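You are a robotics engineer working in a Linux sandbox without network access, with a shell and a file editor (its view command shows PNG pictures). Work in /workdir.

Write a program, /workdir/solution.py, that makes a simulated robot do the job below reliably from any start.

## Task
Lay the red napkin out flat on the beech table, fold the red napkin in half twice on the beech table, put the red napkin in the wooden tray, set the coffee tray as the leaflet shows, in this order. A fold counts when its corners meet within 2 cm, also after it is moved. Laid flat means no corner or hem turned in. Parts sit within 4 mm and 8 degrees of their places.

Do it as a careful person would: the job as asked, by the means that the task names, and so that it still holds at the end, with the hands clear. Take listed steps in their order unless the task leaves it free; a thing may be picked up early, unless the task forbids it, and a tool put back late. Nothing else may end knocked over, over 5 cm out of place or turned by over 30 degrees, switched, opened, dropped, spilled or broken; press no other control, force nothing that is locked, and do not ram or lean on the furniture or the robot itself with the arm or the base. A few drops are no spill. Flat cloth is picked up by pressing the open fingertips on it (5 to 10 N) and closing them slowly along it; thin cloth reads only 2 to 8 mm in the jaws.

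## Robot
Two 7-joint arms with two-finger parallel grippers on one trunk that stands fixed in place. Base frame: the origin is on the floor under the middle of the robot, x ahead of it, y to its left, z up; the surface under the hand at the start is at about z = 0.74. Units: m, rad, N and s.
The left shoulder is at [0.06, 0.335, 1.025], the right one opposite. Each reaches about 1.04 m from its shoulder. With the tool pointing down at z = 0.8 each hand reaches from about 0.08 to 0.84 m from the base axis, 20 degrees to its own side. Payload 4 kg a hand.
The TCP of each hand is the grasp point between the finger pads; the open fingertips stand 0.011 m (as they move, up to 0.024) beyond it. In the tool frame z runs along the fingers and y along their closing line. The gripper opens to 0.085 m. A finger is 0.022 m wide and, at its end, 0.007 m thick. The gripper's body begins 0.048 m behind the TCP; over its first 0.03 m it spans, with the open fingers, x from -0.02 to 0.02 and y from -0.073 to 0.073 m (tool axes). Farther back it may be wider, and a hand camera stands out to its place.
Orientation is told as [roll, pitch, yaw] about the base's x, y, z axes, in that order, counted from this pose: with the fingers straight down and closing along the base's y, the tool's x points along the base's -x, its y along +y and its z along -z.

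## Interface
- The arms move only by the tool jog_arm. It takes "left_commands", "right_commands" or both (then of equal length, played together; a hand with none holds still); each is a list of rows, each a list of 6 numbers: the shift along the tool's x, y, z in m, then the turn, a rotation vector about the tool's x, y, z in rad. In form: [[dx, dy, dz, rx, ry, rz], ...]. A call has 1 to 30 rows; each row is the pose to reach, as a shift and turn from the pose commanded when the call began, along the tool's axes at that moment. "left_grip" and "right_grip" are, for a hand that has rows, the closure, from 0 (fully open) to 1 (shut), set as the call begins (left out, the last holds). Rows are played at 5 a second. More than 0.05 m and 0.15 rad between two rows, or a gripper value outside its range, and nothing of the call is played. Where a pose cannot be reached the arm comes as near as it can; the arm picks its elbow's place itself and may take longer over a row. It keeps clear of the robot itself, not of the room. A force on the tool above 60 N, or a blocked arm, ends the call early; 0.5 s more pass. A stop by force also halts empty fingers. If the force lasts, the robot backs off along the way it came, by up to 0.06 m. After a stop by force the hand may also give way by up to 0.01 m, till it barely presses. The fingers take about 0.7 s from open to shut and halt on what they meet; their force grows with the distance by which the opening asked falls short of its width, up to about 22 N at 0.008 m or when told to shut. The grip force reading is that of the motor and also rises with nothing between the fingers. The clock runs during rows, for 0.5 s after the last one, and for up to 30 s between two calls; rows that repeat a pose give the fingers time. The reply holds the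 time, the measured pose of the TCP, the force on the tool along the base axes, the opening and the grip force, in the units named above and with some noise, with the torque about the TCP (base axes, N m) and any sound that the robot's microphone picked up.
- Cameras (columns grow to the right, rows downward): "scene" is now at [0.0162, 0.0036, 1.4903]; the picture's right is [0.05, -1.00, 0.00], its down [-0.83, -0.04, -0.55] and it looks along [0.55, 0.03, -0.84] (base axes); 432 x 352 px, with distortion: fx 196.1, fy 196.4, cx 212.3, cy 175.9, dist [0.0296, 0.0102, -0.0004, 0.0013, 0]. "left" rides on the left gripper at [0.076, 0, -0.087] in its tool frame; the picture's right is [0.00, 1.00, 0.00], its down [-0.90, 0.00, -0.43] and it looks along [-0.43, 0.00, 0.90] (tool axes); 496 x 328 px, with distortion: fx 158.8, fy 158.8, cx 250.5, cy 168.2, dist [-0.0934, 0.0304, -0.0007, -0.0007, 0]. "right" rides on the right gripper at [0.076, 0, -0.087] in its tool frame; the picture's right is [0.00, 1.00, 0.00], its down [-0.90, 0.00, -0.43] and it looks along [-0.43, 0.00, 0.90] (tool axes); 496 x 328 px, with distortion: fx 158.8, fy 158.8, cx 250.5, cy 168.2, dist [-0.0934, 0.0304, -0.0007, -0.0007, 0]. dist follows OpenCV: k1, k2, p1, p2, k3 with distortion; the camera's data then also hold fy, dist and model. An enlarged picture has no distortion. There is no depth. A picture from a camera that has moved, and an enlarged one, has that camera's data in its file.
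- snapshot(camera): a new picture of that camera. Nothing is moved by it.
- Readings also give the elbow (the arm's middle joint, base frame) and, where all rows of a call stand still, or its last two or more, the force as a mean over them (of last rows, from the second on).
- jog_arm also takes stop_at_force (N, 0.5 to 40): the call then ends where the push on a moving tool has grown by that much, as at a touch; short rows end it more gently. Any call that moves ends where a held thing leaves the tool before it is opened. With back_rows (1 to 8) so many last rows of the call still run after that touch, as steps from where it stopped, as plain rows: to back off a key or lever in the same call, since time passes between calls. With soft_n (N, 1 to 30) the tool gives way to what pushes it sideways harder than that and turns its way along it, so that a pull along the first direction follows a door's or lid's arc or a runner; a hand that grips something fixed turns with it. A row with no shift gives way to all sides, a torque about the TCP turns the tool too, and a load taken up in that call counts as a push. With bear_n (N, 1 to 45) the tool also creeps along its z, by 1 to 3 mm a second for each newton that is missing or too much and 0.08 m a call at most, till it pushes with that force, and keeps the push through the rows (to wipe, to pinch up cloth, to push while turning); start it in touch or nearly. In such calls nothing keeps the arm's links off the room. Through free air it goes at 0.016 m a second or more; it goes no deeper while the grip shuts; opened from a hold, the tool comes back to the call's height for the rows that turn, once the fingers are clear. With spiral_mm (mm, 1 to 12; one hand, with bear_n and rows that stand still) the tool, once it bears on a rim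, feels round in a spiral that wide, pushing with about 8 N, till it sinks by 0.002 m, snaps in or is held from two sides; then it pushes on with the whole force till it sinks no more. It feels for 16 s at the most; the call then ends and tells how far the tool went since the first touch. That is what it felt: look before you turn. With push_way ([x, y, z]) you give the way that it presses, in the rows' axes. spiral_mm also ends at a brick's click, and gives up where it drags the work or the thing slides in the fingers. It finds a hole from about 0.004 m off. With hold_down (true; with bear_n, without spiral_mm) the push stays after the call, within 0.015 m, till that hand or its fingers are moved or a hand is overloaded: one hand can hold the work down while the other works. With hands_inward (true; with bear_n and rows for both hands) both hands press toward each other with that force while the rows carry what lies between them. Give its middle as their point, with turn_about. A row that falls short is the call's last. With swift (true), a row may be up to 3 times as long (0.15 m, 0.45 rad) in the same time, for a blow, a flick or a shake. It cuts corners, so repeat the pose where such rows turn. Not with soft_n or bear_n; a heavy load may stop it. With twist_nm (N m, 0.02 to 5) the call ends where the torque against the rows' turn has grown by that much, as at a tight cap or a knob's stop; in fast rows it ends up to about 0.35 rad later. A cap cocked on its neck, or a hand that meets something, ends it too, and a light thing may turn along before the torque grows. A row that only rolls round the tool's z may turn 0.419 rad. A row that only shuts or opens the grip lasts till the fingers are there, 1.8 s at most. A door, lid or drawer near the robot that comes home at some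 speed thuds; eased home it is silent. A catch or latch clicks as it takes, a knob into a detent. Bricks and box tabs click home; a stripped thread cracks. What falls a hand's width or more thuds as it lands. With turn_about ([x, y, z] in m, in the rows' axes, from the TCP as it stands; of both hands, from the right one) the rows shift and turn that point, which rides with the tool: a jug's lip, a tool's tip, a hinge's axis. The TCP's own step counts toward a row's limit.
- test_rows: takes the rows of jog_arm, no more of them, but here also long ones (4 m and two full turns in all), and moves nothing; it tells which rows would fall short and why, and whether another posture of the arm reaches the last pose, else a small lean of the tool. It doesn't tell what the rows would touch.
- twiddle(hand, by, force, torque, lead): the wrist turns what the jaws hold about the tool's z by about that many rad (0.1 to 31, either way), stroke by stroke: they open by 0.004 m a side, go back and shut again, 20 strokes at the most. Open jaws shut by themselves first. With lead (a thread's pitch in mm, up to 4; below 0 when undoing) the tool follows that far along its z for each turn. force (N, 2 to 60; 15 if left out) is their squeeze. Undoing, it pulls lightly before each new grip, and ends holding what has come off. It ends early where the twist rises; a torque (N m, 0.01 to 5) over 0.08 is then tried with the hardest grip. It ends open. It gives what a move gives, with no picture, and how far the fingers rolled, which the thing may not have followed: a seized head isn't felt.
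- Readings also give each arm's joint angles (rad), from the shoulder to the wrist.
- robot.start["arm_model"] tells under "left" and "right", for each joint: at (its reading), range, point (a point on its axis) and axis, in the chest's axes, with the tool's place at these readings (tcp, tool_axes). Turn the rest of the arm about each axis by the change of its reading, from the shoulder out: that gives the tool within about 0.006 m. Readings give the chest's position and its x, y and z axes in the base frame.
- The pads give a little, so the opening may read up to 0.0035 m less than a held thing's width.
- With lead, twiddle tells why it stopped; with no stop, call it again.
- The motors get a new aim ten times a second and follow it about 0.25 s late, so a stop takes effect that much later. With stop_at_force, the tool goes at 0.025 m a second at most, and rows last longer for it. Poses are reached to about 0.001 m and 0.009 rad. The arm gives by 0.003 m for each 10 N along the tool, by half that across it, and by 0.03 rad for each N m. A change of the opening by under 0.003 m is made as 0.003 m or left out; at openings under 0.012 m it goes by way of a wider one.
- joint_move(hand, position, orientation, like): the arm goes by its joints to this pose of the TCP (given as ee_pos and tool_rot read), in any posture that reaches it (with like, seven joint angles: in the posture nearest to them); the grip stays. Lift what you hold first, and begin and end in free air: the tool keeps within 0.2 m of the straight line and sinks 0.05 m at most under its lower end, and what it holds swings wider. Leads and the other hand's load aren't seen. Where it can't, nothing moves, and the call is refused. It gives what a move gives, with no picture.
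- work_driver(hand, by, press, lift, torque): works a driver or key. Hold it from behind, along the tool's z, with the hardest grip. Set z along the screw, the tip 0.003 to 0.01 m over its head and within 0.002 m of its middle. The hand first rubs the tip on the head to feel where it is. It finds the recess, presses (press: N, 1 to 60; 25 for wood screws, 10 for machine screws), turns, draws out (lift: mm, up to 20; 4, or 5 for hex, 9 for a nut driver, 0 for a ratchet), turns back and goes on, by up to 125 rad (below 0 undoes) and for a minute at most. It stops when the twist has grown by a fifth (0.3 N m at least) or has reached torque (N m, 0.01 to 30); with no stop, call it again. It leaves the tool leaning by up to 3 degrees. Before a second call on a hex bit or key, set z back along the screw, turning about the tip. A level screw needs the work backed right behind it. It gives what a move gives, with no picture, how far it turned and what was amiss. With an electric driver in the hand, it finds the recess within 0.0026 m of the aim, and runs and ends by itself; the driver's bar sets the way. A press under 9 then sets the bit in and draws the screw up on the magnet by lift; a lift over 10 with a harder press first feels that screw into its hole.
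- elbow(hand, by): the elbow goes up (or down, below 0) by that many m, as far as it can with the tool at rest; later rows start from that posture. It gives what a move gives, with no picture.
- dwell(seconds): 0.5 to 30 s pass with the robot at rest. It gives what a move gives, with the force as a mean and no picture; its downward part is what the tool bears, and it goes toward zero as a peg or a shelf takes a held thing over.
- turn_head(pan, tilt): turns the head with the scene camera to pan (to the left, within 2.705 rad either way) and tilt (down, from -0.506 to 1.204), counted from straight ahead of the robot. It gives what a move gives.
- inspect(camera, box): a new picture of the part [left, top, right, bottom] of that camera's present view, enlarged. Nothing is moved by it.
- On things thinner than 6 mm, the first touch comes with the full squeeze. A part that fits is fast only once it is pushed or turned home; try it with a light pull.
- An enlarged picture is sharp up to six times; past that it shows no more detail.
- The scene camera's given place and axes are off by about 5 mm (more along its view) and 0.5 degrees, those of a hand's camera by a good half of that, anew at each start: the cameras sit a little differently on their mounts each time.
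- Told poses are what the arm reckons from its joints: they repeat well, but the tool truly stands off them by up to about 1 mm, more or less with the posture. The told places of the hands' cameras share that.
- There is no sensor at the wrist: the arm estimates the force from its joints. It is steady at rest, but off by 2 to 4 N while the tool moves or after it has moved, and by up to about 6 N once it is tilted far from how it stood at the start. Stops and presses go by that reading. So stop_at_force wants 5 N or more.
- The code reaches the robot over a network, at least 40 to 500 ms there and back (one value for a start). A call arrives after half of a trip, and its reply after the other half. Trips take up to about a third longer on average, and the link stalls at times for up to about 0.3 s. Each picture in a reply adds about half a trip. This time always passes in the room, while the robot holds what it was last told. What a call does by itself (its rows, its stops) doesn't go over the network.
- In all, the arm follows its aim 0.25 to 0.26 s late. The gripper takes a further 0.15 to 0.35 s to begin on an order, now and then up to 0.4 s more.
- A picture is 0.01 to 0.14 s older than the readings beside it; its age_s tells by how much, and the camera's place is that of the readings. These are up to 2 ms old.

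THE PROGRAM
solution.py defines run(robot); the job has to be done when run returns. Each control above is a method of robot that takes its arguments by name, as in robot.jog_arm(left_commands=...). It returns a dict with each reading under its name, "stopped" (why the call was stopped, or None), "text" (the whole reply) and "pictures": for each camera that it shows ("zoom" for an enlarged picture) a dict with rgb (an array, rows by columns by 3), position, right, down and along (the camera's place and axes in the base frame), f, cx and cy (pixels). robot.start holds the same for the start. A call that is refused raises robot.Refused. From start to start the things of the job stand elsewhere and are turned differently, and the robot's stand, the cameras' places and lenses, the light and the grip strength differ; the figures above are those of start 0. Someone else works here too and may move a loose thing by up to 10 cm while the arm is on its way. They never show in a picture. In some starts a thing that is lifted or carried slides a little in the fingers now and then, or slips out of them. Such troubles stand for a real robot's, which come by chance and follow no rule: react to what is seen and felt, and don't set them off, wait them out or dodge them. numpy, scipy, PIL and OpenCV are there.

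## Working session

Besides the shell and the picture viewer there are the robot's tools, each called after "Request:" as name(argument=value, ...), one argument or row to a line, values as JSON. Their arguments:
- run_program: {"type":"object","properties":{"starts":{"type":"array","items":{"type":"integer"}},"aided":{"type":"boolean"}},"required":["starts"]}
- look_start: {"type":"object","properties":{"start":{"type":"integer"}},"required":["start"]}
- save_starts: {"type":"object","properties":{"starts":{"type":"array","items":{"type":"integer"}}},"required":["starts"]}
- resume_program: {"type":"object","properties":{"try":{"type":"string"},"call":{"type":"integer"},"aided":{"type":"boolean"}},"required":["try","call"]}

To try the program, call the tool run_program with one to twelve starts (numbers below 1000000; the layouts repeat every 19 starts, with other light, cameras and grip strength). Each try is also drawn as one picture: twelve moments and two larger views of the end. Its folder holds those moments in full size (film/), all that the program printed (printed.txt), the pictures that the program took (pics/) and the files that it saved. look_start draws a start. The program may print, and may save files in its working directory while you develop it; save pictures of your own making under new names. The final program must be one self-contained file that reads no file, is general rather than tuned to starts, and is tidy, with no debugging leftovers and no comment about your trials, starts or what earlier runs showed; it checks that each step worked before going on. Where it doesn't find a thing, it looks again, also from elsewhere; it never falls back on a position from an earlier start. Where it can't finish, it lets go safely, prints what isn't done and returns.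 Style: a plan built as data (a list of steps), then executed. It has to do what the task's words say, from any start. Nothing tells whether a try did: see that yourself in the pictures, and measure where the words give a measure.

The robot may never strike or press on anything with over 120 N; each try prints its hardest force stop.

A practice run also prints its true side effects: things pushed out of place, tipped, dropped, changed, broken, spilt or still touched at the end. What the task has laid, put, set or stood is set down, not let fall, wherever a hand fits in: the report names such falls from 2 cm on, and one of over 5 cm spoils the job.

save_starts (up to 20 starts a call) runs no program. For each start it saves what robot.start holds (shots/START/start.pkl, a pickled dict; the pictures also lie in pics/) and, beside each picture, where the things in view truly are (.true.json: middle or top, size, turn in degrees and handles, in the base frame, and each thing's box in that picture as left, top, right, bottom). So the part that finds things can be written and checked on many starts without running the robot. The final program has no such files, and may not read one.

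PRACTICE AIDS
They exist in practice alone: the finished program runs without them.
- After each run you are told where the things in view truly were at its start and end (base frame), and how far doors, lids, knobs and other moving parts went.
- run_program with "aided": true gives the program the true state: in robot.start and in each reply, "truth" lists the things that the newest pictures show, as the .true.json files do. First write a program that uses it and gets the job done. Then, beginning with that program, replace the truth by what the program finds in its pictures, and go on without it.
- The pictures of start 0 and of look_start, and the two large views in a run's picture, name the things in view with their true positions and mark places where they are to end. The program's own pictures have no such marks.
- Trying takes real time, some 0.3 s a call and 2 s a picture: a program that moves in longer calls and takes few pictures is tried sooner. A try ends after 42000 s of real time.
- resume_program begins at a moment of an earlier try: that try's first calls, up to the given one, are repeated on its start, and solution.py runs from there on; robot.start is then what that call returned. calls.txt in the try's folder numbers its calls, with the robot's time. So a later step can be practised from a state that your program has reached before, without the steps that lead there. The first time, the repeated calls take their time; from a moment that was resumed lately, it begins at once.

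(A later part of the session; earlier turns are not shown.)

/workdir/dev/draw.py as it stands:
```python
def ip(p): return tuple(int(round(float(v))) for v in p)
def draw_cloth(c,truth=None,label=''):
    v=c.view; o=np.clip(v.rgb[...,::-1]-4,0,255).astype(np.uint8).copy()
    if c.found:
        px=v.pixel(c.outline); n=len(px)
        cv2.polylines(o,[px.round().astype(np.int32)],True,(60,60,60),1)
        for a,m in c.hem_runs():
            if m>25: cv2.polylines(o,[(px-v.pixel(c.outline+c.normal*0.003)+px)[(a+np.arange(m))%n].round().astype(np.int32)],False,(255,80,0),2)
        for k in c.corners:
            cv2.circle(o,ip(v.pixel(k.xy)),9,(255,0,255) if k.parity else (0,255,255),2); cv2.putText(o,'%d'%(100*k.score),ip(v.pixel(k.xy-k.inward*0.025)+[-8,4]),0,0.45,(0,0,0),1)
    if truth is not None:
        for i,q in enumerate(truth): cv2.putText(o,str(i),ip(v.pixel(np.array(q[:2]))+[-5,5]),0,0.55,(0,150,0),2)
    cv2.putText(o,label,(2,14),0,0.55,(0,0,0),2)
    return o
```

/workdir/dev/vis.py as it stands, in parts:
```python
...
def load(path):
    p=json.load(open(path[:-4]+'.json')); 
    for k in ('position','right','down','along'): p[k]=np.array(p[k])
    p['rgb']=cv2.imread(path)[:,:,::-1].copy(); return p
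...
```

```bash
cd /workdir; cat src/20_room.py src/30_clothvis.py
```

```text
# ---------------------------------------------------------------- seeing the table

class Box:
    """A rectangle on the table. Its yaw is the heading of its first side."""

    def __init__(self, centre, yaw, size):
        self.centre, self.yaw, self.size = np.array(centre, float), float(yaw), np.array(size, float)

    def place(self, local):
        return self.centre + turned(local, self.yaw)

    def local(self, xy):
        return turned(xy - self.centre, -self.yaw)

    def corners(self):
        return self.place(self.size / 2 * [(1, 1), (-1, 1), (-1, -1), (1, -1)])

    def outside_by(self, xy):
        return np.max(np.abs(self.local(xy)) - self.size / 2, axis=-1)


def best_box(view, feature, size, yaws, front_only=False):
    """The rectangle of this size in which the feature most exceeds that of its surround, and by how much."""
    reach = int((length(size) / 2 + 0.03) / view.step)
    offsets = -np.moveaxis(np.mgrid[-reach:reach + 1, -reach:reach + 1], 0, -1) * view.step
    found = []
    for yaw in yaws:
        shape = Box((0, 0), yaw, size)
        outside = shape.outside_by(offsets)
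        inner = np.clip(0.5 - outside / view.step, 0, 1) * (1 + 2 * (outside > -0.02))
        outer = np.clip(0.5 + outside / view.step, 0, 1) * (outside < 0.02)
        if front_only:
            outer *= shape.local(offsets)[..., 1] < 0
        kernel = inner / inner.sum() - outer / outer.sum()
        response = cv2.filter2D(feature.astype(np.float32), -1, kernel.astype(np.float32),
                                borderType=cv2.BORDER_CONSTANT)
        _, score, _, pixel = cv2.minMaxLoc(response)
        found.append((score, Box(view.place(pixel), yaw, size)))
    return max(found, key=lambda option: option[0])


def first_fall(places, profile, by):
    """The first of the places at which the profile has dropped by so much within three steps."""
    return float(places[3 + np.argmax(np.append(profile[:-4] - profile[3:-1], np.inf) > by)])


def tones(view, wood):
    """How much redder, yellower and lighter than the bare wood each place is."""
    return [channel - np.median(channel[wood & view.seen])
            for channel in (view.red, view.yellow, np.log(view.rgb[..., 1]))]


# For each thing: the size and the height of its outline, and its colour as a function of the tones.
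OUTLINES = {
    "crockery tray": ((0.27, 0.19), 0.006, lambda red, yellow, light: (-red - 0.2) / 0.15 * (light < 0.3)),
    "wooden tray": ((0.245, 0.245), 0.018,
                    lambda red, yellow, light: (red - 0.3 * np.clip(light, -0.5, 0.5) - 0.04) / 0.2 * (yellow > -0.05)),
    "leaflet": ((0.42, 0.02), 0.005, lambda red, yellow, light: (-yellow - 0.08) / 0.1 * np.clip(light / 0.2, 0, 1)),
    "coffee tray": ((0.25, 0.15), 0.007,
                    lambda red, yellow, light: np.maximum((yellow - 0.03) / 0.2, (light - 0.3) / 0.15)),
}


class Room:
    """Where the table's edges, the three trays and the leaflet are."""

    def __init__(self, picture):
        low, high = (0.1, -0.8), (0.9, 0.72)
        view = TopView(picture, low, high, 0.004, TABLE_Z)
        x, y = view.xy[..., 0], view.xy[..., 1]
        middle = (x > 0.28) & (x < 0.62) & (np.abs(y) < 0.55)
        _, yellow, light = tones(view, middle)
        near, aside = x[:, 0] < 0.33, y[0] > 0.4
        self.front = first_fall(x[near, 0], np.median(light[near][:, np.abs(y[0]) < 0.5], axis=1), 0.22) + 0.006
        tint = np.median(yellow[(x[:, 0] > 0.4) & (x[:, 0] < 0.9)][:, aside], axis=0)
        self.left = first_fall(y[0, aside][::-1], tint[::-1], 0.12) - 0.004
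        self.things = {}
        for name, (_, height, _) in OUTLINES.items():
            view = TopView(picture, low, high, 0.004, TABLE_Z + height)
            if not self._find(name, view, middle, np.radians(np.arange(-134, -45, 2))):
                raise StepFailed(f"the {name} is not to be seen")

    def _find(self, name, view, wood, yaws):
        size, _, colour = OUTLINES[name]
        free = view.seen & self.on_table(view.xy, -0.02) & (self.clearance(view.xy, but=name) > -0.005)
        if name == "leaflet":
            free &= (view.xy[..., 0] > self.front + 0.2) & (np.abs(view.xy[..., 1]) < 0.5)
        elif "leaflet" in self.things:
            free &= view.xy[..., 0] < self.back(view.xy[..., 1])
        feature = np.clip(colour(*tones(view, wood)), 0, 1) * free
        score, box = best_box(view, feature, np.array(size), yaws, front_only=name == "leaflet")
        if score > 0.25:
            self.things[name] = Box(box.place((0, 0.09)), box.yaw, (0.42, 0.2)) if name == "leaflet" else box
        return score > 0.25

    def find_again(self, name, picture):
        """Bring a tray's place up to date from a nearer picture. Tells whether it shows there."""
        box = self.things[name]
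        view = TopView(picture, box.centre - 0.3, box.centre + 0.3, 0.0025, TABLE_Z + OUTLINES[name][1])
        wood = self.on_table(view.xy) & (self.clearance(view.xy) > 0.01)
        return self._find(name, view, wood, box.yaw + np.radians(np.arange(-30, 31, 1.5)))

    def shift(self, offset):
        self.front, self.left = self.front + offset[0], self.left + offset[1]
        for box in self.things.values():
            box.centre += offset

    def on_table(self, xy, margin=0.0):
        return (xy[..., 0] > self.front + margin) & (xy[..., 1] < self.left - margin)

    def clearance(self, xy, but=None):
        """How far these points are from the trays and the leaflet."""
        return np.min([np.ones(np.shape(xy)[:-1])]
                      + [box.outside_by(xy) for name, box in self.things.items() if name != but], axis=0)

    def free_sides(self):
        """The least and the greatest y of the free strip between the trays."""
        return (max(self.things[name].corners()[:, 1].max() for name in ("coffee tray", "crockery tray")),
                self.things["wooden tray"].corners()[:, 1].min())

    def back(self, y):
        """The x of the leaflet's foot line at this y."""
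        leaflet = self.things["leaflet"]
        foot = leaflet.place((0, -0.1))
        return foot[0] + (y - foot[1]) / np.tan(leaflet.yaw)


# ---------------------------------------------------------------- seeing the napkin

NAPKIN = 0.30
CHECK_PERIOD = 0.03425
STRIPE_WIDTH = 0.0145
FIRST_STRIPE = (0.006, 0.020)   # from a hem to the middle of its first red stripe: two hems of each kind


def stripes(distance, first):
    off = np.abs(wrap(distance - first, CHECK_PERIOD))
    return np.clip((STRIPE_WIDTH / 2 - off) / 0.004 + 0.5, 0, 1)


def gingham(across, along):
    """Redness of the check pattern where these two stripe profiles cross."""
    return (0.17 * np.add.outer(across, along) + 0.34 * np.outer(across, along)).astype(np.float32)


class Corner:
    """A true corner of the napkin, lying open on the table."""

    def __init__(self, xy, inward, kinds, score, index):
        self.xy, self.inward, self.score, self.index = xy, inward, score, index
        self.parity = sum(kinds) % 2    # neighbouring corners differ in this


class Cloth:
    """The napkin's outline in a top view, with the hems and corners that its pattern confirms."""

    def __init__(self, view, allowed):
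        self.view = view
        usable = view.seen & allowed
        tint = view.yellow - 0.2 * view.red
        wood = (tint > np.percentile(tint[usable], 90) - 0.13) & usable
        wood_tint, wood_red = np.median(tint[wood]), np.median(view.red[wood])
        bright = view.rgb[..., 0] > 0.3 * np.median(view.rgb[..., 0][wood])
        checks = (view.red > wood_red + 0.45) & (tint < wood_tint - 0.1) & bright & usable
        mask = (tint < wood_tint - 0.125) & (view.red > wood_red - 0.55) & bright & usable
        mask = ndimage.binary_opening(mask | checks, np.ones((3, 3)))
        labels, count = ndimage.label(mask)
        votes = np.bincount(labels[checks], minlength=count + 1)
        votes[0] = 0
        self.found = votes.max() * view.step ** 2 > 1.5e-4
        if not self.found:
            return
        self.mask = ndimage.binary_fill_holes(labels == votes.argmax())
        self.area = self.mask.sum() * view.step ** 2
        self.middle = view.xy[self.mask].mean(axis=0)
        self.redness = (1 - np.exp(-view.red)).astype(np.float32)
        self._trace_outline(usable)
        self.hem = self._hem_scores() > 0.72
        self.corners = self._find_corners()

    def _trace_outline(self, usable):
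        """Outline points 1 mm apart, counterclockwise, with their inward normals."""
        contours = cv2.findContours(self.mask.astype(np.uint8), cv2.RETR_EXTERNAL, cv2.CHAIN_APPROX_NONE)[0]
        points = self.view.place(max(contours, key=len)[:, 0])
        points = ndimage.gaussian_filter1d(points, 1.0, axis=0, mode="wrap")
        if cv2.contourArea(points.astype(np.float32), True) < 0:
            points = points[::-1]
        points = np.vstack([points, points[:1]])
        run = np.concatenate([[0], np.cumsum(length(np.diff(points, axis=0)))])
        even = np.arange(0, run[-1], 0.001)
        self.outline = np.stack([np.interp(even, run, points[:, k]) for k in (0, 1)], axis=1)
        tangent = ndimage.gaussian_filter1d(self.outline, 6, axis=0, order=1, mode="wrap")
        self.normal = turned(tangent / length(tangent)[:, None], np.pi / 2)
        self.cut = self.view.at(ndimage.binary_erosion(usable, iterations=3), self.outline) < 0.5

    def _hem_scores(self):
        """For each outline point, how well the pattern beside it fits a hem rather than a fold."""
        depth, along = np.arange(2, 31) * 0.001, np.arange(-18, 19) * 0.001
        strip = self.view.at(self.redness, self.outline[:, None] + self.normal[:, None] * depth[:, None])
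        strip = np.pad(strip, ((18, 18), (0, 0)), mode="wrap")
        scores = [cv2.matchTemplate(strip, gingham(stripes(along, phase), stripes(depth, first)),
                                    cv2.TM_CCOEFF_NORMED)[:, 0]
                  for first in FIRST_STRIPE for phase in np.arange(16) * CHECK_PERIOD / 16]
        return np.where(self.cut, 0, np.max(scores, axis=0))

    def _find_corners(self):
        outline, count = self.outline, len(self.outline)
        ahead, behind = np.roll(outline, -15, axis=0) - outline, np.roll(outline, 15, axis=0) - outline
        angle = (np.arctan2(behind[:, 1], behind[:, 0]) - np.arctan2(ahead[:, 1], ahead[:, 0])) % (2 * np.pi)
        sharpest = (angle == ndimage.minimum_filter1d(angle, 21, mode="wrap")) & (angle < 2.2) & ~self.cut
        depth = np.arange(2, 36) * 0.001
        corners = []
        for index in np.flatnonzero(sharpest):
            legs = []
            for sense in (1, -1):
                points = outline[(index + sense * np.arange(4, 28)) % count]
                axis = np.linalg.svd(points - points.mean(axis=0), full_matrices=False)[2][0]
                legs.append((points.mean(axis=0), axis * np.sign(axis @ (points[-1] - points[0]))))
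            (a, u), (b, v) = legs
            if abs(u @ v) > 0.55:
                continue
            xy = a + u * np.linalg.solve(np.column_stack([u, -v]), b - a)[0]
            if length(xy - outline[index]) > 0.006:
                continue
            patch = self.view.at(self.redness, xy + depth[:, None, None] * u + depth[None, :, None] * v)
            score, kinds = max(
                (correlation(patch, gingham(stripes(depth, FIRST_STRIPE[i]), stripes(depth, FIRST_STRIPE[j]))), (i, j))
                for i in (0, 1) for j in (0, 1))
            if score > 0.72:
                corners.append(Corner(xy, direction(u + v), kinds, score, index))
        return corners

    def hem_runs(self):
        """Stretches of the outline that are one hem, as (first index, number of points)."""
        count = len(self.outline)
        hem = ndimage.minimum_filter1d(ndimage.maximum_filter1d(self.hem, 25, mode="wrap"), 25, mode="wrap")
        for corner in self.corners:
            hem[(corner.index + np.arange(-30, 31)) % count] = True
        bend = np.sum(np.roll(self.normal, 9, axis=0) * np.roll(self.normal, -9, axis=0), axis=1)
        for corner in self.corners:
            bend[(corner.index + np.arange(-22, 23)) % count] = 1
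        hem &= bend > 0.8
        hem[[corner.index for corner in self.corners]] = False
        starts = np.flatnonzero(hem & ~np.roll(hem, 1))
        return [(int(first), int(np.argmin(np.roll(hem, -first)))) for first in starts]
```

```bash
cd /workdir; cat src/35_job.py src/40_flatten.py; cat dev/wrap.py dev/mk.sh dev/e4.py
```

```text
# ---------------------------------------------------------------- getting ready, and the wooden tray

HOVER_Z = 0.87
RIM_MIDDLE = 0.1165      # from the wooden tray's centre
STRIP_WIDTH = 0.50       # the free strip wanted for spreading the napkin


class Job:
    """The robot and what it knows of the table."""

    def __init__(self, robot):
        self.rig = Rig(robot)
        self.room = None
        self.tray_home = None

    def park(self, right_y, left_y):
        """Raise both hands and take them to the sides of the scene camera's view."""
        rig, paths = self.rig, {}
        for hand, y in (("left", left_y), ("right", right_y)):
            tool = rig.aim[hand]
            paths[hand] = [pose(tool[:2], max(tool[2], 0.92), tool[5]), pose((0.42, y), 1.02, SIDE[hand] * np.pi / 2)]
        rig.dash(paths)

    def park_beside_strip(self):
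        right, left = self.room.free_sides()
        self.park(right - 0.06, left + 0.06)


def survey(job):
    """Bring the arms into their usual posture and find the things on the table."""
    rig = job.rig
    for hand in HANDS:
        if np.abs(np.subtract(rig.reply[hand + "_joint angles"], POSTURE[hand])).max() > 1.5:
            rig.repose(hand, pose((0.45, 0.27 * SIDE[hand]), 1.05, 0.0))
    rig.level_head()
    rig.dash({"left": pose((0.42, 0.40), 1.08, np.pi / 2), "right": pose((0.42, -0.45), 1.08, -np.pi / 2)})
    job.room = room = Room(rig.snapshot("scene"))
    from_afar = room.things["wooden tray"]
    near = look_at_wooden_tray(job)
    offset = near.centre - from_afar.centre
    if length(offset) < 0.035:
        room.things["wooden tray"] = from_afar
        room.shift(offset)
        rig.offset["scene"] = at_height(offset, 0.0)
    room.things["wooden tray"] = near
    rig.snapshot("scene")


def look_at_wooden_tray(job):
    for height in (1.06, 1.11):
        job.rig.dash({"left": pose(job.room.things["wooden tray"].centre + (0, 0.06), height, np.pi / 2)})
        if job.room.find_again("wooden tray", job.rig.snapshot("left")):
            return job.room.things["wooden tray"]
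    raise StepFailed("the wooden tray is not to be seen")


def slide_wooden_tray(job, goal):
    """Take the tray by the middle of its left rim and slide it till its centre is at the goal."""
    rig, room = job.rig, job.room
    for _ in range(5):
        tray = room.things["wooden tray"]
        if length(goal - tray.centre) < 0.012:
            return
        outward = np.pi / 2 + wrap(tray.yaw, np.pi / 2)
        grip = pose(tray.centre + RIM_MIDDLE * unit(outward), 0.776, outward + np.pi / 2)
        rig.dash({"left": shifted(grip, 0.25)}, {"left": 0.05})
        if not room.find_again("wooden tray", rig.snapshot("left")):
            look_at_wooden_tray(job)
        if length(room.things["wooden tray"].centre - tray.centre) > 0.012:
            continue
        rig.move({"left": [shifted(grip, 0.04), grip]})
        rig.stay(["left"], gap=0.0)
        if 0.002 < rig.gap("left") < 0.02:
            rig.move({"left": shifted(grip, xy=goal - tray.centre)}, speed=0.15, rest=1)
            room.things["wooden tray"] = Box(tray.centre + rig.aim["left"][:2] - grip[:2], tray.yaw, tray.size)
        rig.stay(["left"], gap=0.04)
        rig.move({"left": shifted(rig.aim["left"], 0.08)})
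        look_at_wooden_tray(job)
    raise StepFailed("the wooden tray would not slide")


def make_room(job):
    """Slide the wooden tray aside, as far as spreading the napkin needs."""
    room = job.room
    tray = room.things["wooden tray"]
    job.tray_home = tray.centre.copy()
    right, left = room.free_sides()
    way = min(STRIP_WIDTH - (left - right), room.left - 0.01 - tray.corners()[:, 1].max())
    if way > 0.03:
        slide_wooden_tray(job, tray.centre + (0, way))


def return_wooden_tray(job):
    slide_wooden_tray(job, job.tray_home)


# ---------------------------------------------------------------- handling the napkin

PINCH_GAP = 0.03
PINCH_FORCE = 7
CORNER_SPAN = 0.247      # between the hands when they hold one hem taut by its corners
HANG_Z = 1.10


class Pinch:
    """A place on the napkin's outline to take it by. The pinched ridge runs inward from there."""

    def __init__(self, edge, inward, kind):
        self.edge, self.inward, self.kind = edge, inward, kind
        self.spot = edge + inward * {"corner": 0.024, "hem": 0.016, "fold": 0.02}[kind]

    def found_in(self, cloth):
        """The same place in another picture of the napkin, if that shows it."""
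        corners = [corner for corner in cloth.corners if length(corner.xy - self.edge) < 0.02]
        if corners and self.kind == "corner":
            return Pinch(corners[0].xy, corners[0].inward, self.kind)
        away = length(cloth.outline - self.edge) + cloth.cut + (cloth.normal @ self.inward < 0.3)
        if away.min() > 0.025:
            return None
        near = cloth.outline[away < away.min() + 0.008]
        edge = cloth.outline[away.argmin()] if self.kind == "hem" else near[np.argmin(near @ self.inward)]
        return Pinch(edge, self.inward, self.kind)


def see_cloth(job, picture, low, high):
    room, view = job.room, TopView(picture, low, high)
    allowed = room.on_table(view.xy, 0.002) & (room.clearance(view.xy) > 0.004)
    return Cloth(view, allowed & (view.xy[..., 0] < room.back(view.xy[..., 1]) - 0.006))


def look_at_napkin(job):
    """The napkin as the scene camera shows it, with the hands out of the way."""
    room = job.room
    job.park_beside_strip()
    right, left = room.free_sides()
    for margin in (0.02, 0.25):
        low = (room.front - 0.01, right - margin)
        high = (max(room.back(right), room.back(left)), left + margin)
        picture = job.rig.enlarge("scene", at_height([low, high, (low[0], high[1]), (high[0], low[1])], TABLE_Z))
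        cloth = see_cloth(job, picture, low, high)
        if cloth.found:
            return cloth
    raise StepFailed("the napkin is not to be seen")


def camera_place(tool):
    return tool[:2] - 0.08 * unit(tool[5])


def crowding(room, tools):
    """How badly these poses crowd each other, the leaflet, or the arms' reach."""
    cost = 0.0
    for hand, tool in tools.items():
        camera = camera_place(tool)
        cost += 1.0 * (not yaw_allowed(hand, tool, tool[5])) + 10 * max(camera[0] + 0.02 - room.back(camera[1]), 0)
        cost += 10 * max(WRIST_NEAREST - wrist_reach(hand, leaned_into_reach(hand, tool)), 0)
    if len(tools) == 2:
        left, right = ([tool[:2], camera_place(tool)] for tool in tools.values())
        cost += 10 * max(0.16 - min(length(a - b) for a in left for b in right), 0)
    return cost


def wrist_yaws(room, starts, ends):
    """The turns by half a circle that suit each hand best at both its poses."""
    def cost(turns):
        first, last = ({hand: tools[hand] + [0, 0, 0, 0, 0, turn] for hand, turn in zip(tools, turns)}
                       for tools in (starts, ends))
        winding = sum(abs(SIDE[hand] * tool[5] - 1.8) for hand, tool in first.items())
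        return crowding(room, first) + crowding(room, last) + 0.01 * winding
    turns = min(itertools.product(np.pi * np.arange(-2, 3), repeat=len(starts)), key=cost)
    return dict(zip(starts, turns)), cost(turns)


def take(job, pinches, yaws):
    """Pinch the napkin at these places. Returns them as seen from near, or None if it has been moved."""
    rig = job.rig

    def poses(z):
        return {hand: leaned_pinch(hand, pinch.spot, z, yaws[hand]) for hand, pinch in pinches.items()}

    hover = poses(HOVER_Z)
    rig.dash({hand: [pose(tool[:2], 0.95, tool[5]), tool] for hand, tool in hover.items()},
             dict.fromkeys(pinches, PINCH_GAP))
    pinches = dict(pinches)
    for hand, pinch in pinches.items():
        cloth = see_cloth(job, rig.snapshot(hand), pinch.spot - 0.065, pinch.spot + 0.065)
        pinches[hand] = pinch.found_in(cloth) if cloth.found else None
    if None in pinches.values():
        return None
    rig.move(poses(TABLE_Z + fingertip(PINCH_GAP) + 0.004), speed=0.15)
    slack = dict.fromkeys(pinches, np.zeros(2))
    if len(pinches) == 2:
        line = direction(pinches["left"].spot - pinches["right"].spot)
        slack = {hand: -SIDE[hand] * line * PINCH_GAP / 2 * abs(line @ unit(yaws[hand] + np.pi / 2)) for hand in HANDS}
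    rig.move({hand: [rig.aim[hand]] * 3 + [shifted(rig.aim[hand], xy=slack[hand])] for hand in pinches},
             speed=0.04, bear_n=PINCH_FORCE)
    rig.stay(pinches, gap=0.0, rows=4, bear_n=PINCH_FORCE)
    return pinches


def leaned_pinch(hand, spot, z, yaw):
    """The pose that brings the fingertips over this spot, leaning if the arm's reach asks for it."""
    upright = pose(spot, z, yaw)
    tool = leaned_into_reach(hand, upright)
    tool[:3] += 0.024 * (axes_of(upright)[:, 2] - axes_of(tool)[:, 2])
    tool[2] += 0.011 * abs(tool[4])
    return tool


def let_go(job, hands):
    """Open the fingers while they rest on the cloth, which smooths the pinched ridge out again."""
    rig = job.rig
    rig.stay(hands, rows=2, bear_n=4)
    rig.stay(hands, gap=PINCH_GAP + 0.004, rows=3, bear_n=4)
    rig.move({hand: shifted(rig.aim[hand], 0.06) for hand in hands}, speed=0.12)


# ---------------------------------------------------------------- laying the napkin flat

def lies_flat(cloth):
    """Whether the outline is the whole square, with no corner or hem turned in."""
    (x, y), sides, angle = cv2.minAreaRect((1000 * cloth.outline).astype(np.float32))
    box = Box((x / 1000, y / 1000), np.radians(angle), np.array(sides) / 1000)
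    missing = max(length(cloth.outline - corner).min() for corner in box.corners())
    return cloth.area > 0.94 * NAPKIN ** 2 and missing < 0.02 and cloth.hem.mean() > 0.7


def choose_pinches(room, cloth):
    """The most promising places to lift the napkin by: two corners, the ends of a hem, or its far ends."""
    def free(pinch):
        return (room.on_table(pinch.spot, 0.015) and room.clearance(pinch.spot) > 0.03
                and pinch.spot[0] < room.back(pinch.spot[1]) - 0.04)

    count = len(cloth.outline)
    sure = [corner for corner in cloth.corners if corner.score > 0.8]
    at_corner = {corner.index: Pinch(corner.xy, corner.inward, "corner") for corner in sure}
    options = [(2 + a.score + b.score + length(a.xy - b.xy), at_corner[a.index], at_corner[b.index])
               for a, b in itertools.combinations(sure, 2) if a.parity != b.parity]
    for first, number in cloth.hem_runs():
        ends = []
        for end, sense in ((first - 1, 1), (first + number, -1)):
            inside = (end + sense * np.arange(20, max(number // 2, 21), 10)) % count
            places = [at_corner[end % count]] if end % count in at_corner else []
            places += [Pinch(cloth.outline[i], cloth.normal[i], "hem") for i in inside]
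            ends += [pinch for pinch in places if free(pinch)][:1]
        if len(ends) == 2:
            corners = sum(pinch.kind == "corner" for pinch in ends)
            options.append((1 + corners ** 2 + 4 * length(ends[0].spot - ends[1].spot), *ends))
    rim = [Pinch(cloth.outline[i], direction(cloth.outline[i - 22] + cloth.outline[(i + 22) % count]
                                             - 2 * cloth.outline[i] + 0.01 * cloth.normal[i]), "fold")
           for i in range(0, count, 6) if not cloth.cut[i]]
    rim = [pinch for pinch in rim + list(at_corner.values())
           if free(pinch) and cloth.view.at(cloth.mask, pinch.spot) > 0.5]
    options += [(length(a.edge - b.edge) + 0.04 * [a.kind, b.kind].count("corner"), a, b)
                for a, b in itertools.combinations(rim, 2)]
    options = [(value, a, b) for value, a, b in options if length(a.spot - b.spot) > 0.15 and free(a) and free(b)]
    if options:
        return list(max(options, key=lambda option: option[0])[1:])
    if not rim:
        raise StepFailed("no part of the napkin lies free")
    return [max(rim, key=lambda pinch: length(pinch.edge - cloth.middle) + 0.04 * (pinch.kind == "corner"))]


class Spread:
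    """One go at spreading the napkin: lift it, pull it taut between the hands, and draw it over the table."""

    def __init__(self, job, cloth, pinches):
        self.job = job
        right, left = job.room.free_sides()
        self.y = float(np.clip(0.0, right + 0.21, left - 0.21))
        self.widest = min(0.38, 2 * min(self.y - right, left - self.y) - 0.06)
        self.far = min(job.room.back(self.y + 0.17), job.room.back(self.y - 0.17))
        self.by_corners = [pinch.kind for pinch in pinches] == ["corner"] * 2
        holds = [dict(zip(HANDS, pair)) for pair in (pinches, pinches[::-1])]
        if len(pinches) == 1:
            holds = [{hand: pinches[0]} for hand in HANDS]
        plans = [self._plan(cloth, hold) for hold in holds]
        _, self.pinches, self.turn, self.way, self.yaws = min(plans, key=lambda plan: plan[0])

    def _plan(self, cloth, pinches):
        """What it costs to take the napkin so, how far it is turned, and which way it is drawn."""
        room = self.job.room
        middle = np.mean([pinch.spot for pinch in pinches.values()], axis=0)
        turn, way, span = 0.0, 1, 0.0
        if len(pinches) == 2:
            line = pinches["left"].spot - pinches["right"].spot
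            turn, span = wrap(np.pi / 2 - heading(line)), CORNER_SPAN
            if self.by_corners and turned(cloth.middle - middle, turn)[0] > 0:
                way = -1
        starts = {hand: pose(pinch.spot, 0.77, heading(pinch.inward)) for hand, pinch in pinches.items()}
        ends = {hand: pose((self._end(way), self.y + SIDE[hand] * span / 2), 0.77, tool[5] + turn)
                for hand, tool in starts.items()}
        turns, cost = wrist_yaws(room, starts, ends)
        cost += 2 * max(abs(turn) - 1.75, 0) + 0.05 * abs(turn) + 0.1 * (way < 0)
        return cost, pinches, turn, way, {hand: starts[hand][5] + turns[hand] for hand in pinches}

    def _end(self, way):
        return min(self.far - 0.06, self.job.room.front + 0.36) if way > 0 else self.job.room.front + 0.04

    def _poses(self, middle, z, span, turn_left=0.0):
        """Both hands about this middle, with so much of the turn still to go."""
        line = unit(np.pi / 2 - turn_left)
        return {hand: leaned_into_reach(hand, pose(middle + SIDE[hand] * line * span / 2, z,
                                                   self.yaws[hand] + self.turn - turn_left)) for hand in self.pinches}

    def _carry(self, waypoints, **options):
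        """Follow the waypoints to their end, also if the cloth leaves a hand on the way."""
        rig = self.job.rig
        if not rig.move({hand: [tools[hand] for tools in waypoints] for hand in self.pinches}, **options):
            rig.move(waypoints[-1], **options)

    def _span(self):
        rig = self.job.rig
        return length(rig.aim["left"][:2] - rig.aim["right"][:2]) if len(self.pinches) == 2 else 0.0

    def run(self):
        rig, room = self.job.rig, self.job.room
        if take(self.job, self.pinches, self.yaws) is None:
            return
        span, start = self._span(), np.mean([rig.aim[hand][:2] for hand in self.pinches], axis=0)
        above = np.array([room.front + 0.03 if self.way > 0 else self.far - 0.04, self.y])
        lift = [(0.0, 0.82), (0.25, 0.92), (0.5, 1.0), (0.75, 1.06), (1.0, HANG_Z)]
        self._carry([self._poses(start + part * (above - start), z, span, (1 - part) * self.turn) for part, z in lift])
        kinds = {pinch.kind for pinch in self.pinches.values()}
        widest = CORNER_SPAN if self.by_corners else self.widest if "fold" in kinds else span + 0.01
        if span and widest > span + 0.012:
            taut = not rig.move(self._poses(above, HANG_Z, widest), stop_at_force=5)
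            widest = self._span() - 0.015 * taut
        span = min(widest, span + 1.0) if span else 0.0
        end, low = self._end(self.way), TABLE_Z + fingertip(0.0) + 0.003
        if self.way > 0:
            path = [(room.front - 0.025, 1.06), (room.front - 0.025, 0.94), (room.front + 0.11, 0.82),
                    (end - 0.04, 0.785), (end, low)]
        else:
            path = [(above[0] + part * (end - above[0]), z)
                    for part, z in ((0, 1.07), (0.15, 1.035), (0.45, 0.95), (0.75, 0.85), (0.92, 0.79), (1, low))]
        self._carry([self._poses(np.array([x, self.y]), z, span) for x, z in path], speed=0.18)
        let_go(self.job, list(self.pinches))


def flatten(job):
    for _ in range(SPREADS):
        cloth = look_at_napkin(job)
        if lies_flat(cloth):
            return
        Spread(job, cloth, choose_pinches(job.room, cloth)).run()
    raise StepFailed("the napkin would not lie flat")


# ================================================================ development harness
import time as _time, pickle as _pickle, traceback as _tb
_LOG=open('log.txt','a')
def log(*a): print(*a,file=_LOG,flush=True)
def r3(v,n=3): return np.round(np.asarray(v,float),n).tolist()
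TRUTH={}
class Spy:
    def __init__(s,robot):
        s.r=robot; s.Refused=robot.Refused; s.n=0; s.start=robot.start; s.note(s.start)
        if 'left_ee_pos' not in s.start: s.start=s.dwell(seconds=0.5)
    def note(s,o):
        for t in (o.get('truth') or []): TRUTH[t['name']]=t
    def __getattr__(s,name):
        f=getattr(s.r,name)
        def call(**k):
            t=_time.time(); o=f(**k); s.n+=1; s.note(o)
            if name in('snapshot','inspect'): log('#%d'%s.n,name,k.get('camera')); return o
            hs=[h for h in HANDS if h+'_commands' in k or k.get('hand')==h]
            opts={a:b for a,b in k.items() if not a.endswith('commands') and a not in('like',)}
            log('#%d'%s.n,name[:4],len(k.get(hs[0]+'_commands',[])) if hs else '',{a:(round(b,2) if isinstance(b,float) else b) for a,b in opts.items()},'t',o.get('time'),o.get('stopped') or '',
                *['%s %s %s F%s gap %s'%(h[0].upper(),r3(o[h+'_ee_pos']),r3(o[h+'_tool_rot'],2),r3(o[h+'_contact_force'],0),o[h+'_finger_gap']) for h in hs if h+'_ee_pos' in o])
            ex=[l for l in o['text'].split('\n') if l and not l.startswith(('left_','right_','time','chest','head','left joints','right joints'))]
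            if ex: log('    ',ex)
            return o
        return call
def ip(p): return tuple(int(round(float(v))) for v in p)
_PIC=[0]; _LAST={}
def save_cloth(c,tag,pinches=()):
    n=TRUTH.get('red napkin'); o=draw_cloth(c,n and n['own_corners'],'%s %s'%(tag,n['lies_open'] if n else ''))
    for p in pinches: cv2.line(o,ip(c.view.pixel(p.edge)),ip(c.view.pixel(p.spot)),(0,255,0),3)
    cv2.imwrite('top_%s.png'%tag,o)
_look=look_at_napkin
def look_at_napkin(job):
    c=_look(job); _PIC[0]+=1; _LAST['tag']='%02d'%_PIC[0]; n=TRUTH.get('red napkin') or {}
    log('LOOK',_LAST['tag'],'call',job.rig.robot.n,'t',job.rig.reply['time'],'area %.3f hem %.2f'%(c.area/0.09,c.hem.mean()),'corners',[(r3(k.xy),round(k.score,2),k.parity) for k in c.corners],'TRUE',n.get('lies_open'),n.get('top_z'),n.get('own_corners'))
    save_cloth(c,_LAST['tag']); _LAST['cloth']=c; return c
_take=take
def take(job,pinches,yaws,*a,**k):
    log('TAKE',{h:(p.kind,r3(p.spot),round(np.degrees(heading(p.inward))),round(np.degrees(yaws[h]))) for h,p in pinches.items()})
    if 'cloth' in _LAST: save_cloth(_LAST['cloth'],_LAST['tag'],pinches.values())
    o=_take(job,pinches,yaws,*a,**k)
    log('TOOK',o and {h:r3(p.spot-pinches[h].spot) for h,p in o.items()}); return o
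#!/bin/bash
# mk.sh experiment.py
cd /workdir; cat src/*.py dev/wrap.py dev/draw.py "$1" > solution.py; python3 -m py_compile solution.py && python3 -m pyflakes solution.py 2>/dev/null | grep -v redefinition | head
SPREADS=5
def corners_true():
    return np.array(TRUTH['red napkin']['own_corners'])[:,:2]
def close_up(job,hands,tag):
    rig=job.rig
    for h in hands:
        rig.snapshot(h); t=rig.aim[h]; p=t[:3]+0.02*axes_of(t)[:,2]
        P=rig.enlarge(h,p+0.045*np.array([(1,1,0),(1,-1,0),(-1,1,0),(-1,-1,0)]))
        cv2.imwrite('top_%s%s.png'%(tag,h[0]),P.rgb[...,::-1])
def far_pinch(job,par,g):
    rig=job.rig; C=corners_true(); far=np.argsort(-C[:,0])[:2]; far=far[np.argsort(-C[far,1])]
    u=direction(C[far[1]]-C[far[0]]); v=turned(u,-np.pi/2); spots={}; yaws={}
    for h,i in zip(HANDS,far):
        uu=u*SIDE[h]; a,b=0.015,g/2+0.005
        spots[h]=C[i]+(uu*a+v*b if par else uu*b+v*a)
        yaws[h]=wrap(heading(u)+np.pi/2)+(SIDE[h]*np.pi/2 if par else 0)
    rig.dash({h:[pose(spots[h],0.95,yaws[h]),pose(spots[h],0.82,yaws[h])] for h in HANDS},dict.fromkeys(HANDS,g))
    rig.move({h:pose(spots[h],TABLE_Z+fingertip(g)+0.004,yaws[h]) for h in HANDS},speed=0.15)
    sl={h:(0*u if par else u*SIDE[h]*g/2) for h in HANDS}
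    rig.move({h:[rig.aim[h]]*3+[shifted(rig.aim[h],xy=sl[h])] for h in HANDS},speed=0.04,bear_n=7)
    rig.stay(HANDS,gap=0.0,rows=4,bear_n=7)
    return u,v,sl
def run(robot):
    job=Job(Spy(robot)); rig=job.rig
    try:
        job.room=Room(rig.snapshot('scene')); look_at_napkin(job)
        for tag,par,g in (('A',True,0.03),('B',False,0.03)):
            u,v,sl=far_pinch(job,par,g); base={h:rig.aim[h].copy() for h in HANDS}
            close_up(job,HANDS,tag+'0')
            rig.move({h:shifted(base[h],0.12,v*0.06) for h in HANDS}); close_up(job,HANDS,tag+'1')
            rig.move({h:[shifted(base[h],0.02,-v*0.005),shifted(base[h],0.003,-v*0.005)] for h in HANDS},speed=0.15)
            rig.stay(HANDS,rows=2,bear_n=4); rig.stay(HANDS,gap=g+0.004,rows=3,bear_n=4)
            if not par: rig.move({h:shifted(rig.aim[h],xy=-sl[h]*1.2) for h in HANDS},speed=0.04,bear_n=4)
            close_up(job,HANDS,tag+'2')
            rig.move({h:shifted(rig.aim[h],0.06) for h in HANDS},speed=0.12)
            look_at_napkin(job)
        C=corners_true(); near=np.argsort(C[:,0])[:2]; near=near[np.argsort(-C[near,1])]
        u,v,sl=far_pinch(job,True,0.03); base={h:rig.aim[h].copy() for h in HANDS}
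        goal={h:C[i]+u*SIDE[h]*0.015-v*0.005 for h,i in zip(HANDS,near)}
        path={h:[leaned_pinch(h,base[h][:2]+(goal[h]-base[h][:2])*f,0.766+z,base[h][5]) for f,z in ((0.05,0.04),(0.25,0.09),(0.5,0.11),(0.75,0.085),(0.93,0.04),(1,0.012))] for h in HANDS}
        rig.move(path,speed=0.15,rest=1); close_up(job,HANDS,'F0')
        rig.stay(HANDS,gap=0.03,rows=3); close_up(job,HANDS,'F1')
        rig.move({h:shifted(rig.aim[h],0.06) for h in HANDS},speed=0.12); close_up(job,HANDS,'F2')
        look_at_napkin(job)
    except Exception: log(_tb.format_exc()); print(_tb.format_exc()[-300:])
```

```bash
cd /workdir; ls shots/0 shots/0/pics runs | head -80; python3 - <<'E'
import json,glob
f=sorted(glob.glob('shots/0/pics/*scene*.true.json'))[0]
d=json.load(open(f))
for t in (d if isinstance(d,list) else d.get('things',d)): print(t)
E
ls /tmp/*.png | head -50; ls pics | head
```

```text
runs:
002_start0
003_start0
003_start11
003_start2
003_start6
004_start0
004_start10
004_start12
004_start14
004_start2
004_start3
004_start4
004_start5
004_start7
004_start9
005_start0
005_start1
005_start10
005_start11
005_start13
005_start16
005_start17
005_start2
005_start3
005_start5
005_start8
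005_start9
006_start11

shots/0:
pics
start.pkl

shots/0/pics:
000_left.json
000_left.png
000_left.true.json
000_right.json
000_right.png
000_right.true.json
000_scene.json
000_scene.png
000_scene.true.json
{'name': 'red napkin', 'centre': [0.348, 0.021, 0.762], 'corners': [[0.426, -0.014, 0.764], [0.424, 0.062, 0.763], [0.229, 0.039, 0.75], [0.225, -0.015, 0.753]], 'top_z': 0.807, 'own_corners': [[0.337, 0.018, 0.741], [0.433, 0.04, 0.741], [0.354, 0.007, 0.788], [0.227, 0.003, 0.741]], 'lies_open': 0.21, 'box': [199, 187, 227, 240]}
{'name': 'beech table', 'top': [0.6, 0.03, 0.74], 'size': [1.23, 0.79], 'yaw': -90.0}
{'name': 'wooden tray inside', 'top': [0.395, 0.237, 0.745], 'size': [0.226, 0.226], 'yaw': -120.0}
{'name': 'copper coffee tray', 'centre': [0.305, -0.269, 0.745], 'size': [0.25, 0.15, 0.011], 'yaw': -94.0, 'tilt': 0, 'foot_top_z': [0.74, 0.751], 'box': [254, 203, 322, 246]}
{'name': 'coffee saucer', 'centre': [0.54, -0.227, 0.754], 'size': [0.092, 0.092, 0.02], 'yaw': -78.0, 'tilt': 0, 'foot_top_z': [0.744, 0.764], 'box': [259, 162, 280, 179]}
{'name': 'small water tumbler', 'centre': [0.441, -0.219, 0.78], 'size': [0.05, 0.048, 0.072], 'yaw': -78.0, 'tilt': 0, 'foot_top_z': [0.744, 0.816], 'box': [265, 177, 280, 196]}
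{'name': 'brass sweet dish', 'centre': [0.462, -0.298, 0.757], 'size': [0.054, 0.054, 0.027], 'yaw': -78.0, 'tilt': 0, 'foot_top_z': [0.744, 0.771], 'box': [282, 180, 296, 192]}
{'name': 'lemon cologne bottle', 'centre': [0.493, -0.353, 0.784], 'size': [0.03, 0.03, 0.08], 'yaw': -78.0, 'tilt': 0, 'foot_top_z': [0.744, 0.824], 'box': [296, 171, 308, 185]}
{'name': 'guest cup', 'centre': [0.577, -0.352, 0.772], 'size': [0.073, 0.057, 0.055], 'yaw': -78.0, 'tilt': 0, 'foot_top_z': [0.744, 0.799], 'box': [288, 155, 306, 171]}
{'name': 'domed dish lid', 'centre': [0.486, -0.415, 0.767], 'size': [0.055, 0.055, 0.046], 'yaw': -78.0, 'tilt': 0, 'foot_top_z': [0.744, 0.79], 'box': [308, 178, 321, 189]}
{'name': 'crockery tray', 'centre': [0.52, -0.305, 0.744], 'size': [0.27, 0.19, 0.009], 'yaw': -78.0, 'tilt': 0, 'foot_top_z': [0.74, 0.749], 'box': [253, 157, 324, 200]}
{'name': 'wooden tray', 'centre': [0.395, 0.237, 0.754], 'size': [0.24, 0.24, 0.028], 'yaw': -120.0, 'tilt': 0, 'foot_top_z': [0.74, 0.768], 'box': [120, 163, 201, 235]}
{'name': 'coffee tray leaflet', 'centre': [0.74, -0.052, 0.873], 'size': [0.42, 0.193, 0.265], 'yaw': -82.0, 'tilt': 0, 'foot_top_z': [0.74, 1.005], 'box': [186, 83, 283, 157]}
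/tmp/m0.png
/tmp/m1.png
```

View /workdir/start0/pics/000_scene.png

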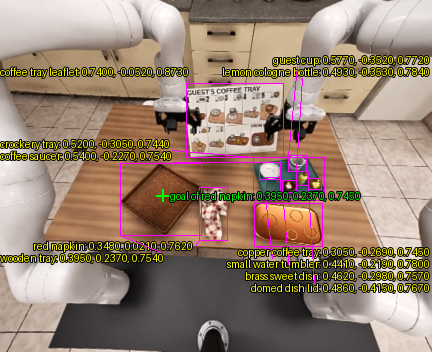

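```bash
cd /workdir; ls runs/002_start0 runs/002_start0/pics | head -60; cat dev/t.py dev/mont.py; ls -la runs/005_start11; head -c 1500 runs/005_start11/printed.txt
```

```text
runs/002_start0:
calls.txt
film
film.png
pics
printed.txt
solution.py

runs/002_start0/pics:
000_left.json
000_left.png
000_right.json
000_right.png
000_scene.json
000_scene.png
002_zoom.json
002_zoom.png
003_zoom.json
003_zoom.png
004_zoom.json
004_zoom.png
005_zoom.json
005_zoom.png
006_zoom.json
006_zoom.png
007_zoom.json
007_zoom.png
008_zoom.json
008_zoom.png
009_zoom.json
009_zoom.png
012_zoom.json
012_zoom.png
013_zoom.json
013_zoom.png
015_zoom.json
015_zoom.png
import sys,json,glob,pickle,os,importlib.util,time
import numpy as np,cv2
def build(*parts):
    ns={}
    exec(compile(''.join(open(f).read() for f in sorted(glob.glob('/workdir/src/*.py'))),'sol','exec'),ns); return ns
globals().update(build())
def loadpic(path):
    p=json.load(open(path[:-4]+'.json')); p['rgb']=cv2.imread(path)[:,:,::-1].copy(); return Picture(p)
def grid(ims,cols,out='/tmp/m0.png',scale=1):
    H=max(i.shape[0] for i in ims);W=max(i.shape[1] for i in ims); rows=(len(ims)+cols-1)//cols
    M=np.zeros((rows*H,cols*W,3),np.uint8)
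    for k,i in enumerate(ims):
        r,c=divmod(k,cols); M[r*H:r*H+i.shape[0],c*W:c*W+i.shape[1]]=i
    if scale!=1: M=cv2.resize(M,None,fx=scale,fy=scale,interpolation=cv2.INTER_AREA)
    cv2.imwrite(out,M)
exec(open('/workdir/dev/draw.py').read())
def picmap(d):
    """log call number -> picture file"""
    ns=[int(l.split()[0][1:]) for l in open(d+'/log.txt') if l.startswith('#') and l.split()[1] in('snapshot','inspect')]
    fs=[f for f in sorted(glob.glob(d+'/pics/*.png')) if not f.split('/')[-1].startswith('000')]
    return dict(zip(ns,fs[-len(ns):] if len(fs)>len(ns) else fs))
import sys,cv2,numpy as np,os
# mont.py out cols scale files...
out,cols,sc=sys.argv[1],int(sys.argv[2]),float(sys.argv[3])
ims=[]
for f in sys.argv[4:]:
    im=cv2.imread(f); im=cv2.resize(im,None,fx=sc,fy=sc,interpolation=cv2.INTER_CUBIC if sc>1 else cv2.INTER_AREA)
    cv2.putText(im,os.path.basename(f)[:-4][:24],(2,12),0,0.45,(0,255,0),1); ims.append(im)
H=max(i.shape[0] for i in ims);W=max(i.shape[1] for i in ims)
rows=(len(ims)+cols-1)//cols
M=np.zeros((rows*H,cols*W,3),np.uint8)
for k,i in enumerate(ims):
    r,c=divmod(k,cols); M[r*H:r*H+i.shape[0],c*W:c*W+i.shape[1]]=i
cv2.imwrite(out,M)
total 3084
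drwxr-xr-x  4 agent agent    4096 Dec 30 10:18 .
drwxr-xr-x 30 agent agent    4096 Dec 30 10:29 ..
-rw-r--r--  1 agent agent    1600 Jan  1  1970 calls.txt
drwxr-xr-x  2 agent agent    4096 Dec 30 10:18 film
-rw-r--r--  1 agent agent 1574305 Jan  1  1970 film.png
-rw-r--r--  1 agent agent   14585 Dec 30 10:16 log.txt
drwxr-xr-x  2 agent agent    4096 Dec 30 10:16 pics
-rw-r--r--  1 agent agent      30 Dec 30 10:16 printed.txt
-rw-r--r--  1 agent agent   44058 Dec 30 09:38 solution.py
-rw-r--r--  1 agent agent  225024 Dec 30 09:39 top_01.png
-rw-r--r--  1 agent agent  226610 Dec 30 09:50 top_02.png
-rw-r--r--  1 agent agent  213258 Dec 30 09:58 top_03.png
-rw-r--r--  1 agent agent  260633 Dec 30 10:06 top_04.png
-rw-r--r--  1 agent agent  270346 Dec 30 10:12 top_05.png
-rw-r--r--  1 agent agent  283573 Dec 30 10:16 top_06.png
the napkin would not lie flat
```

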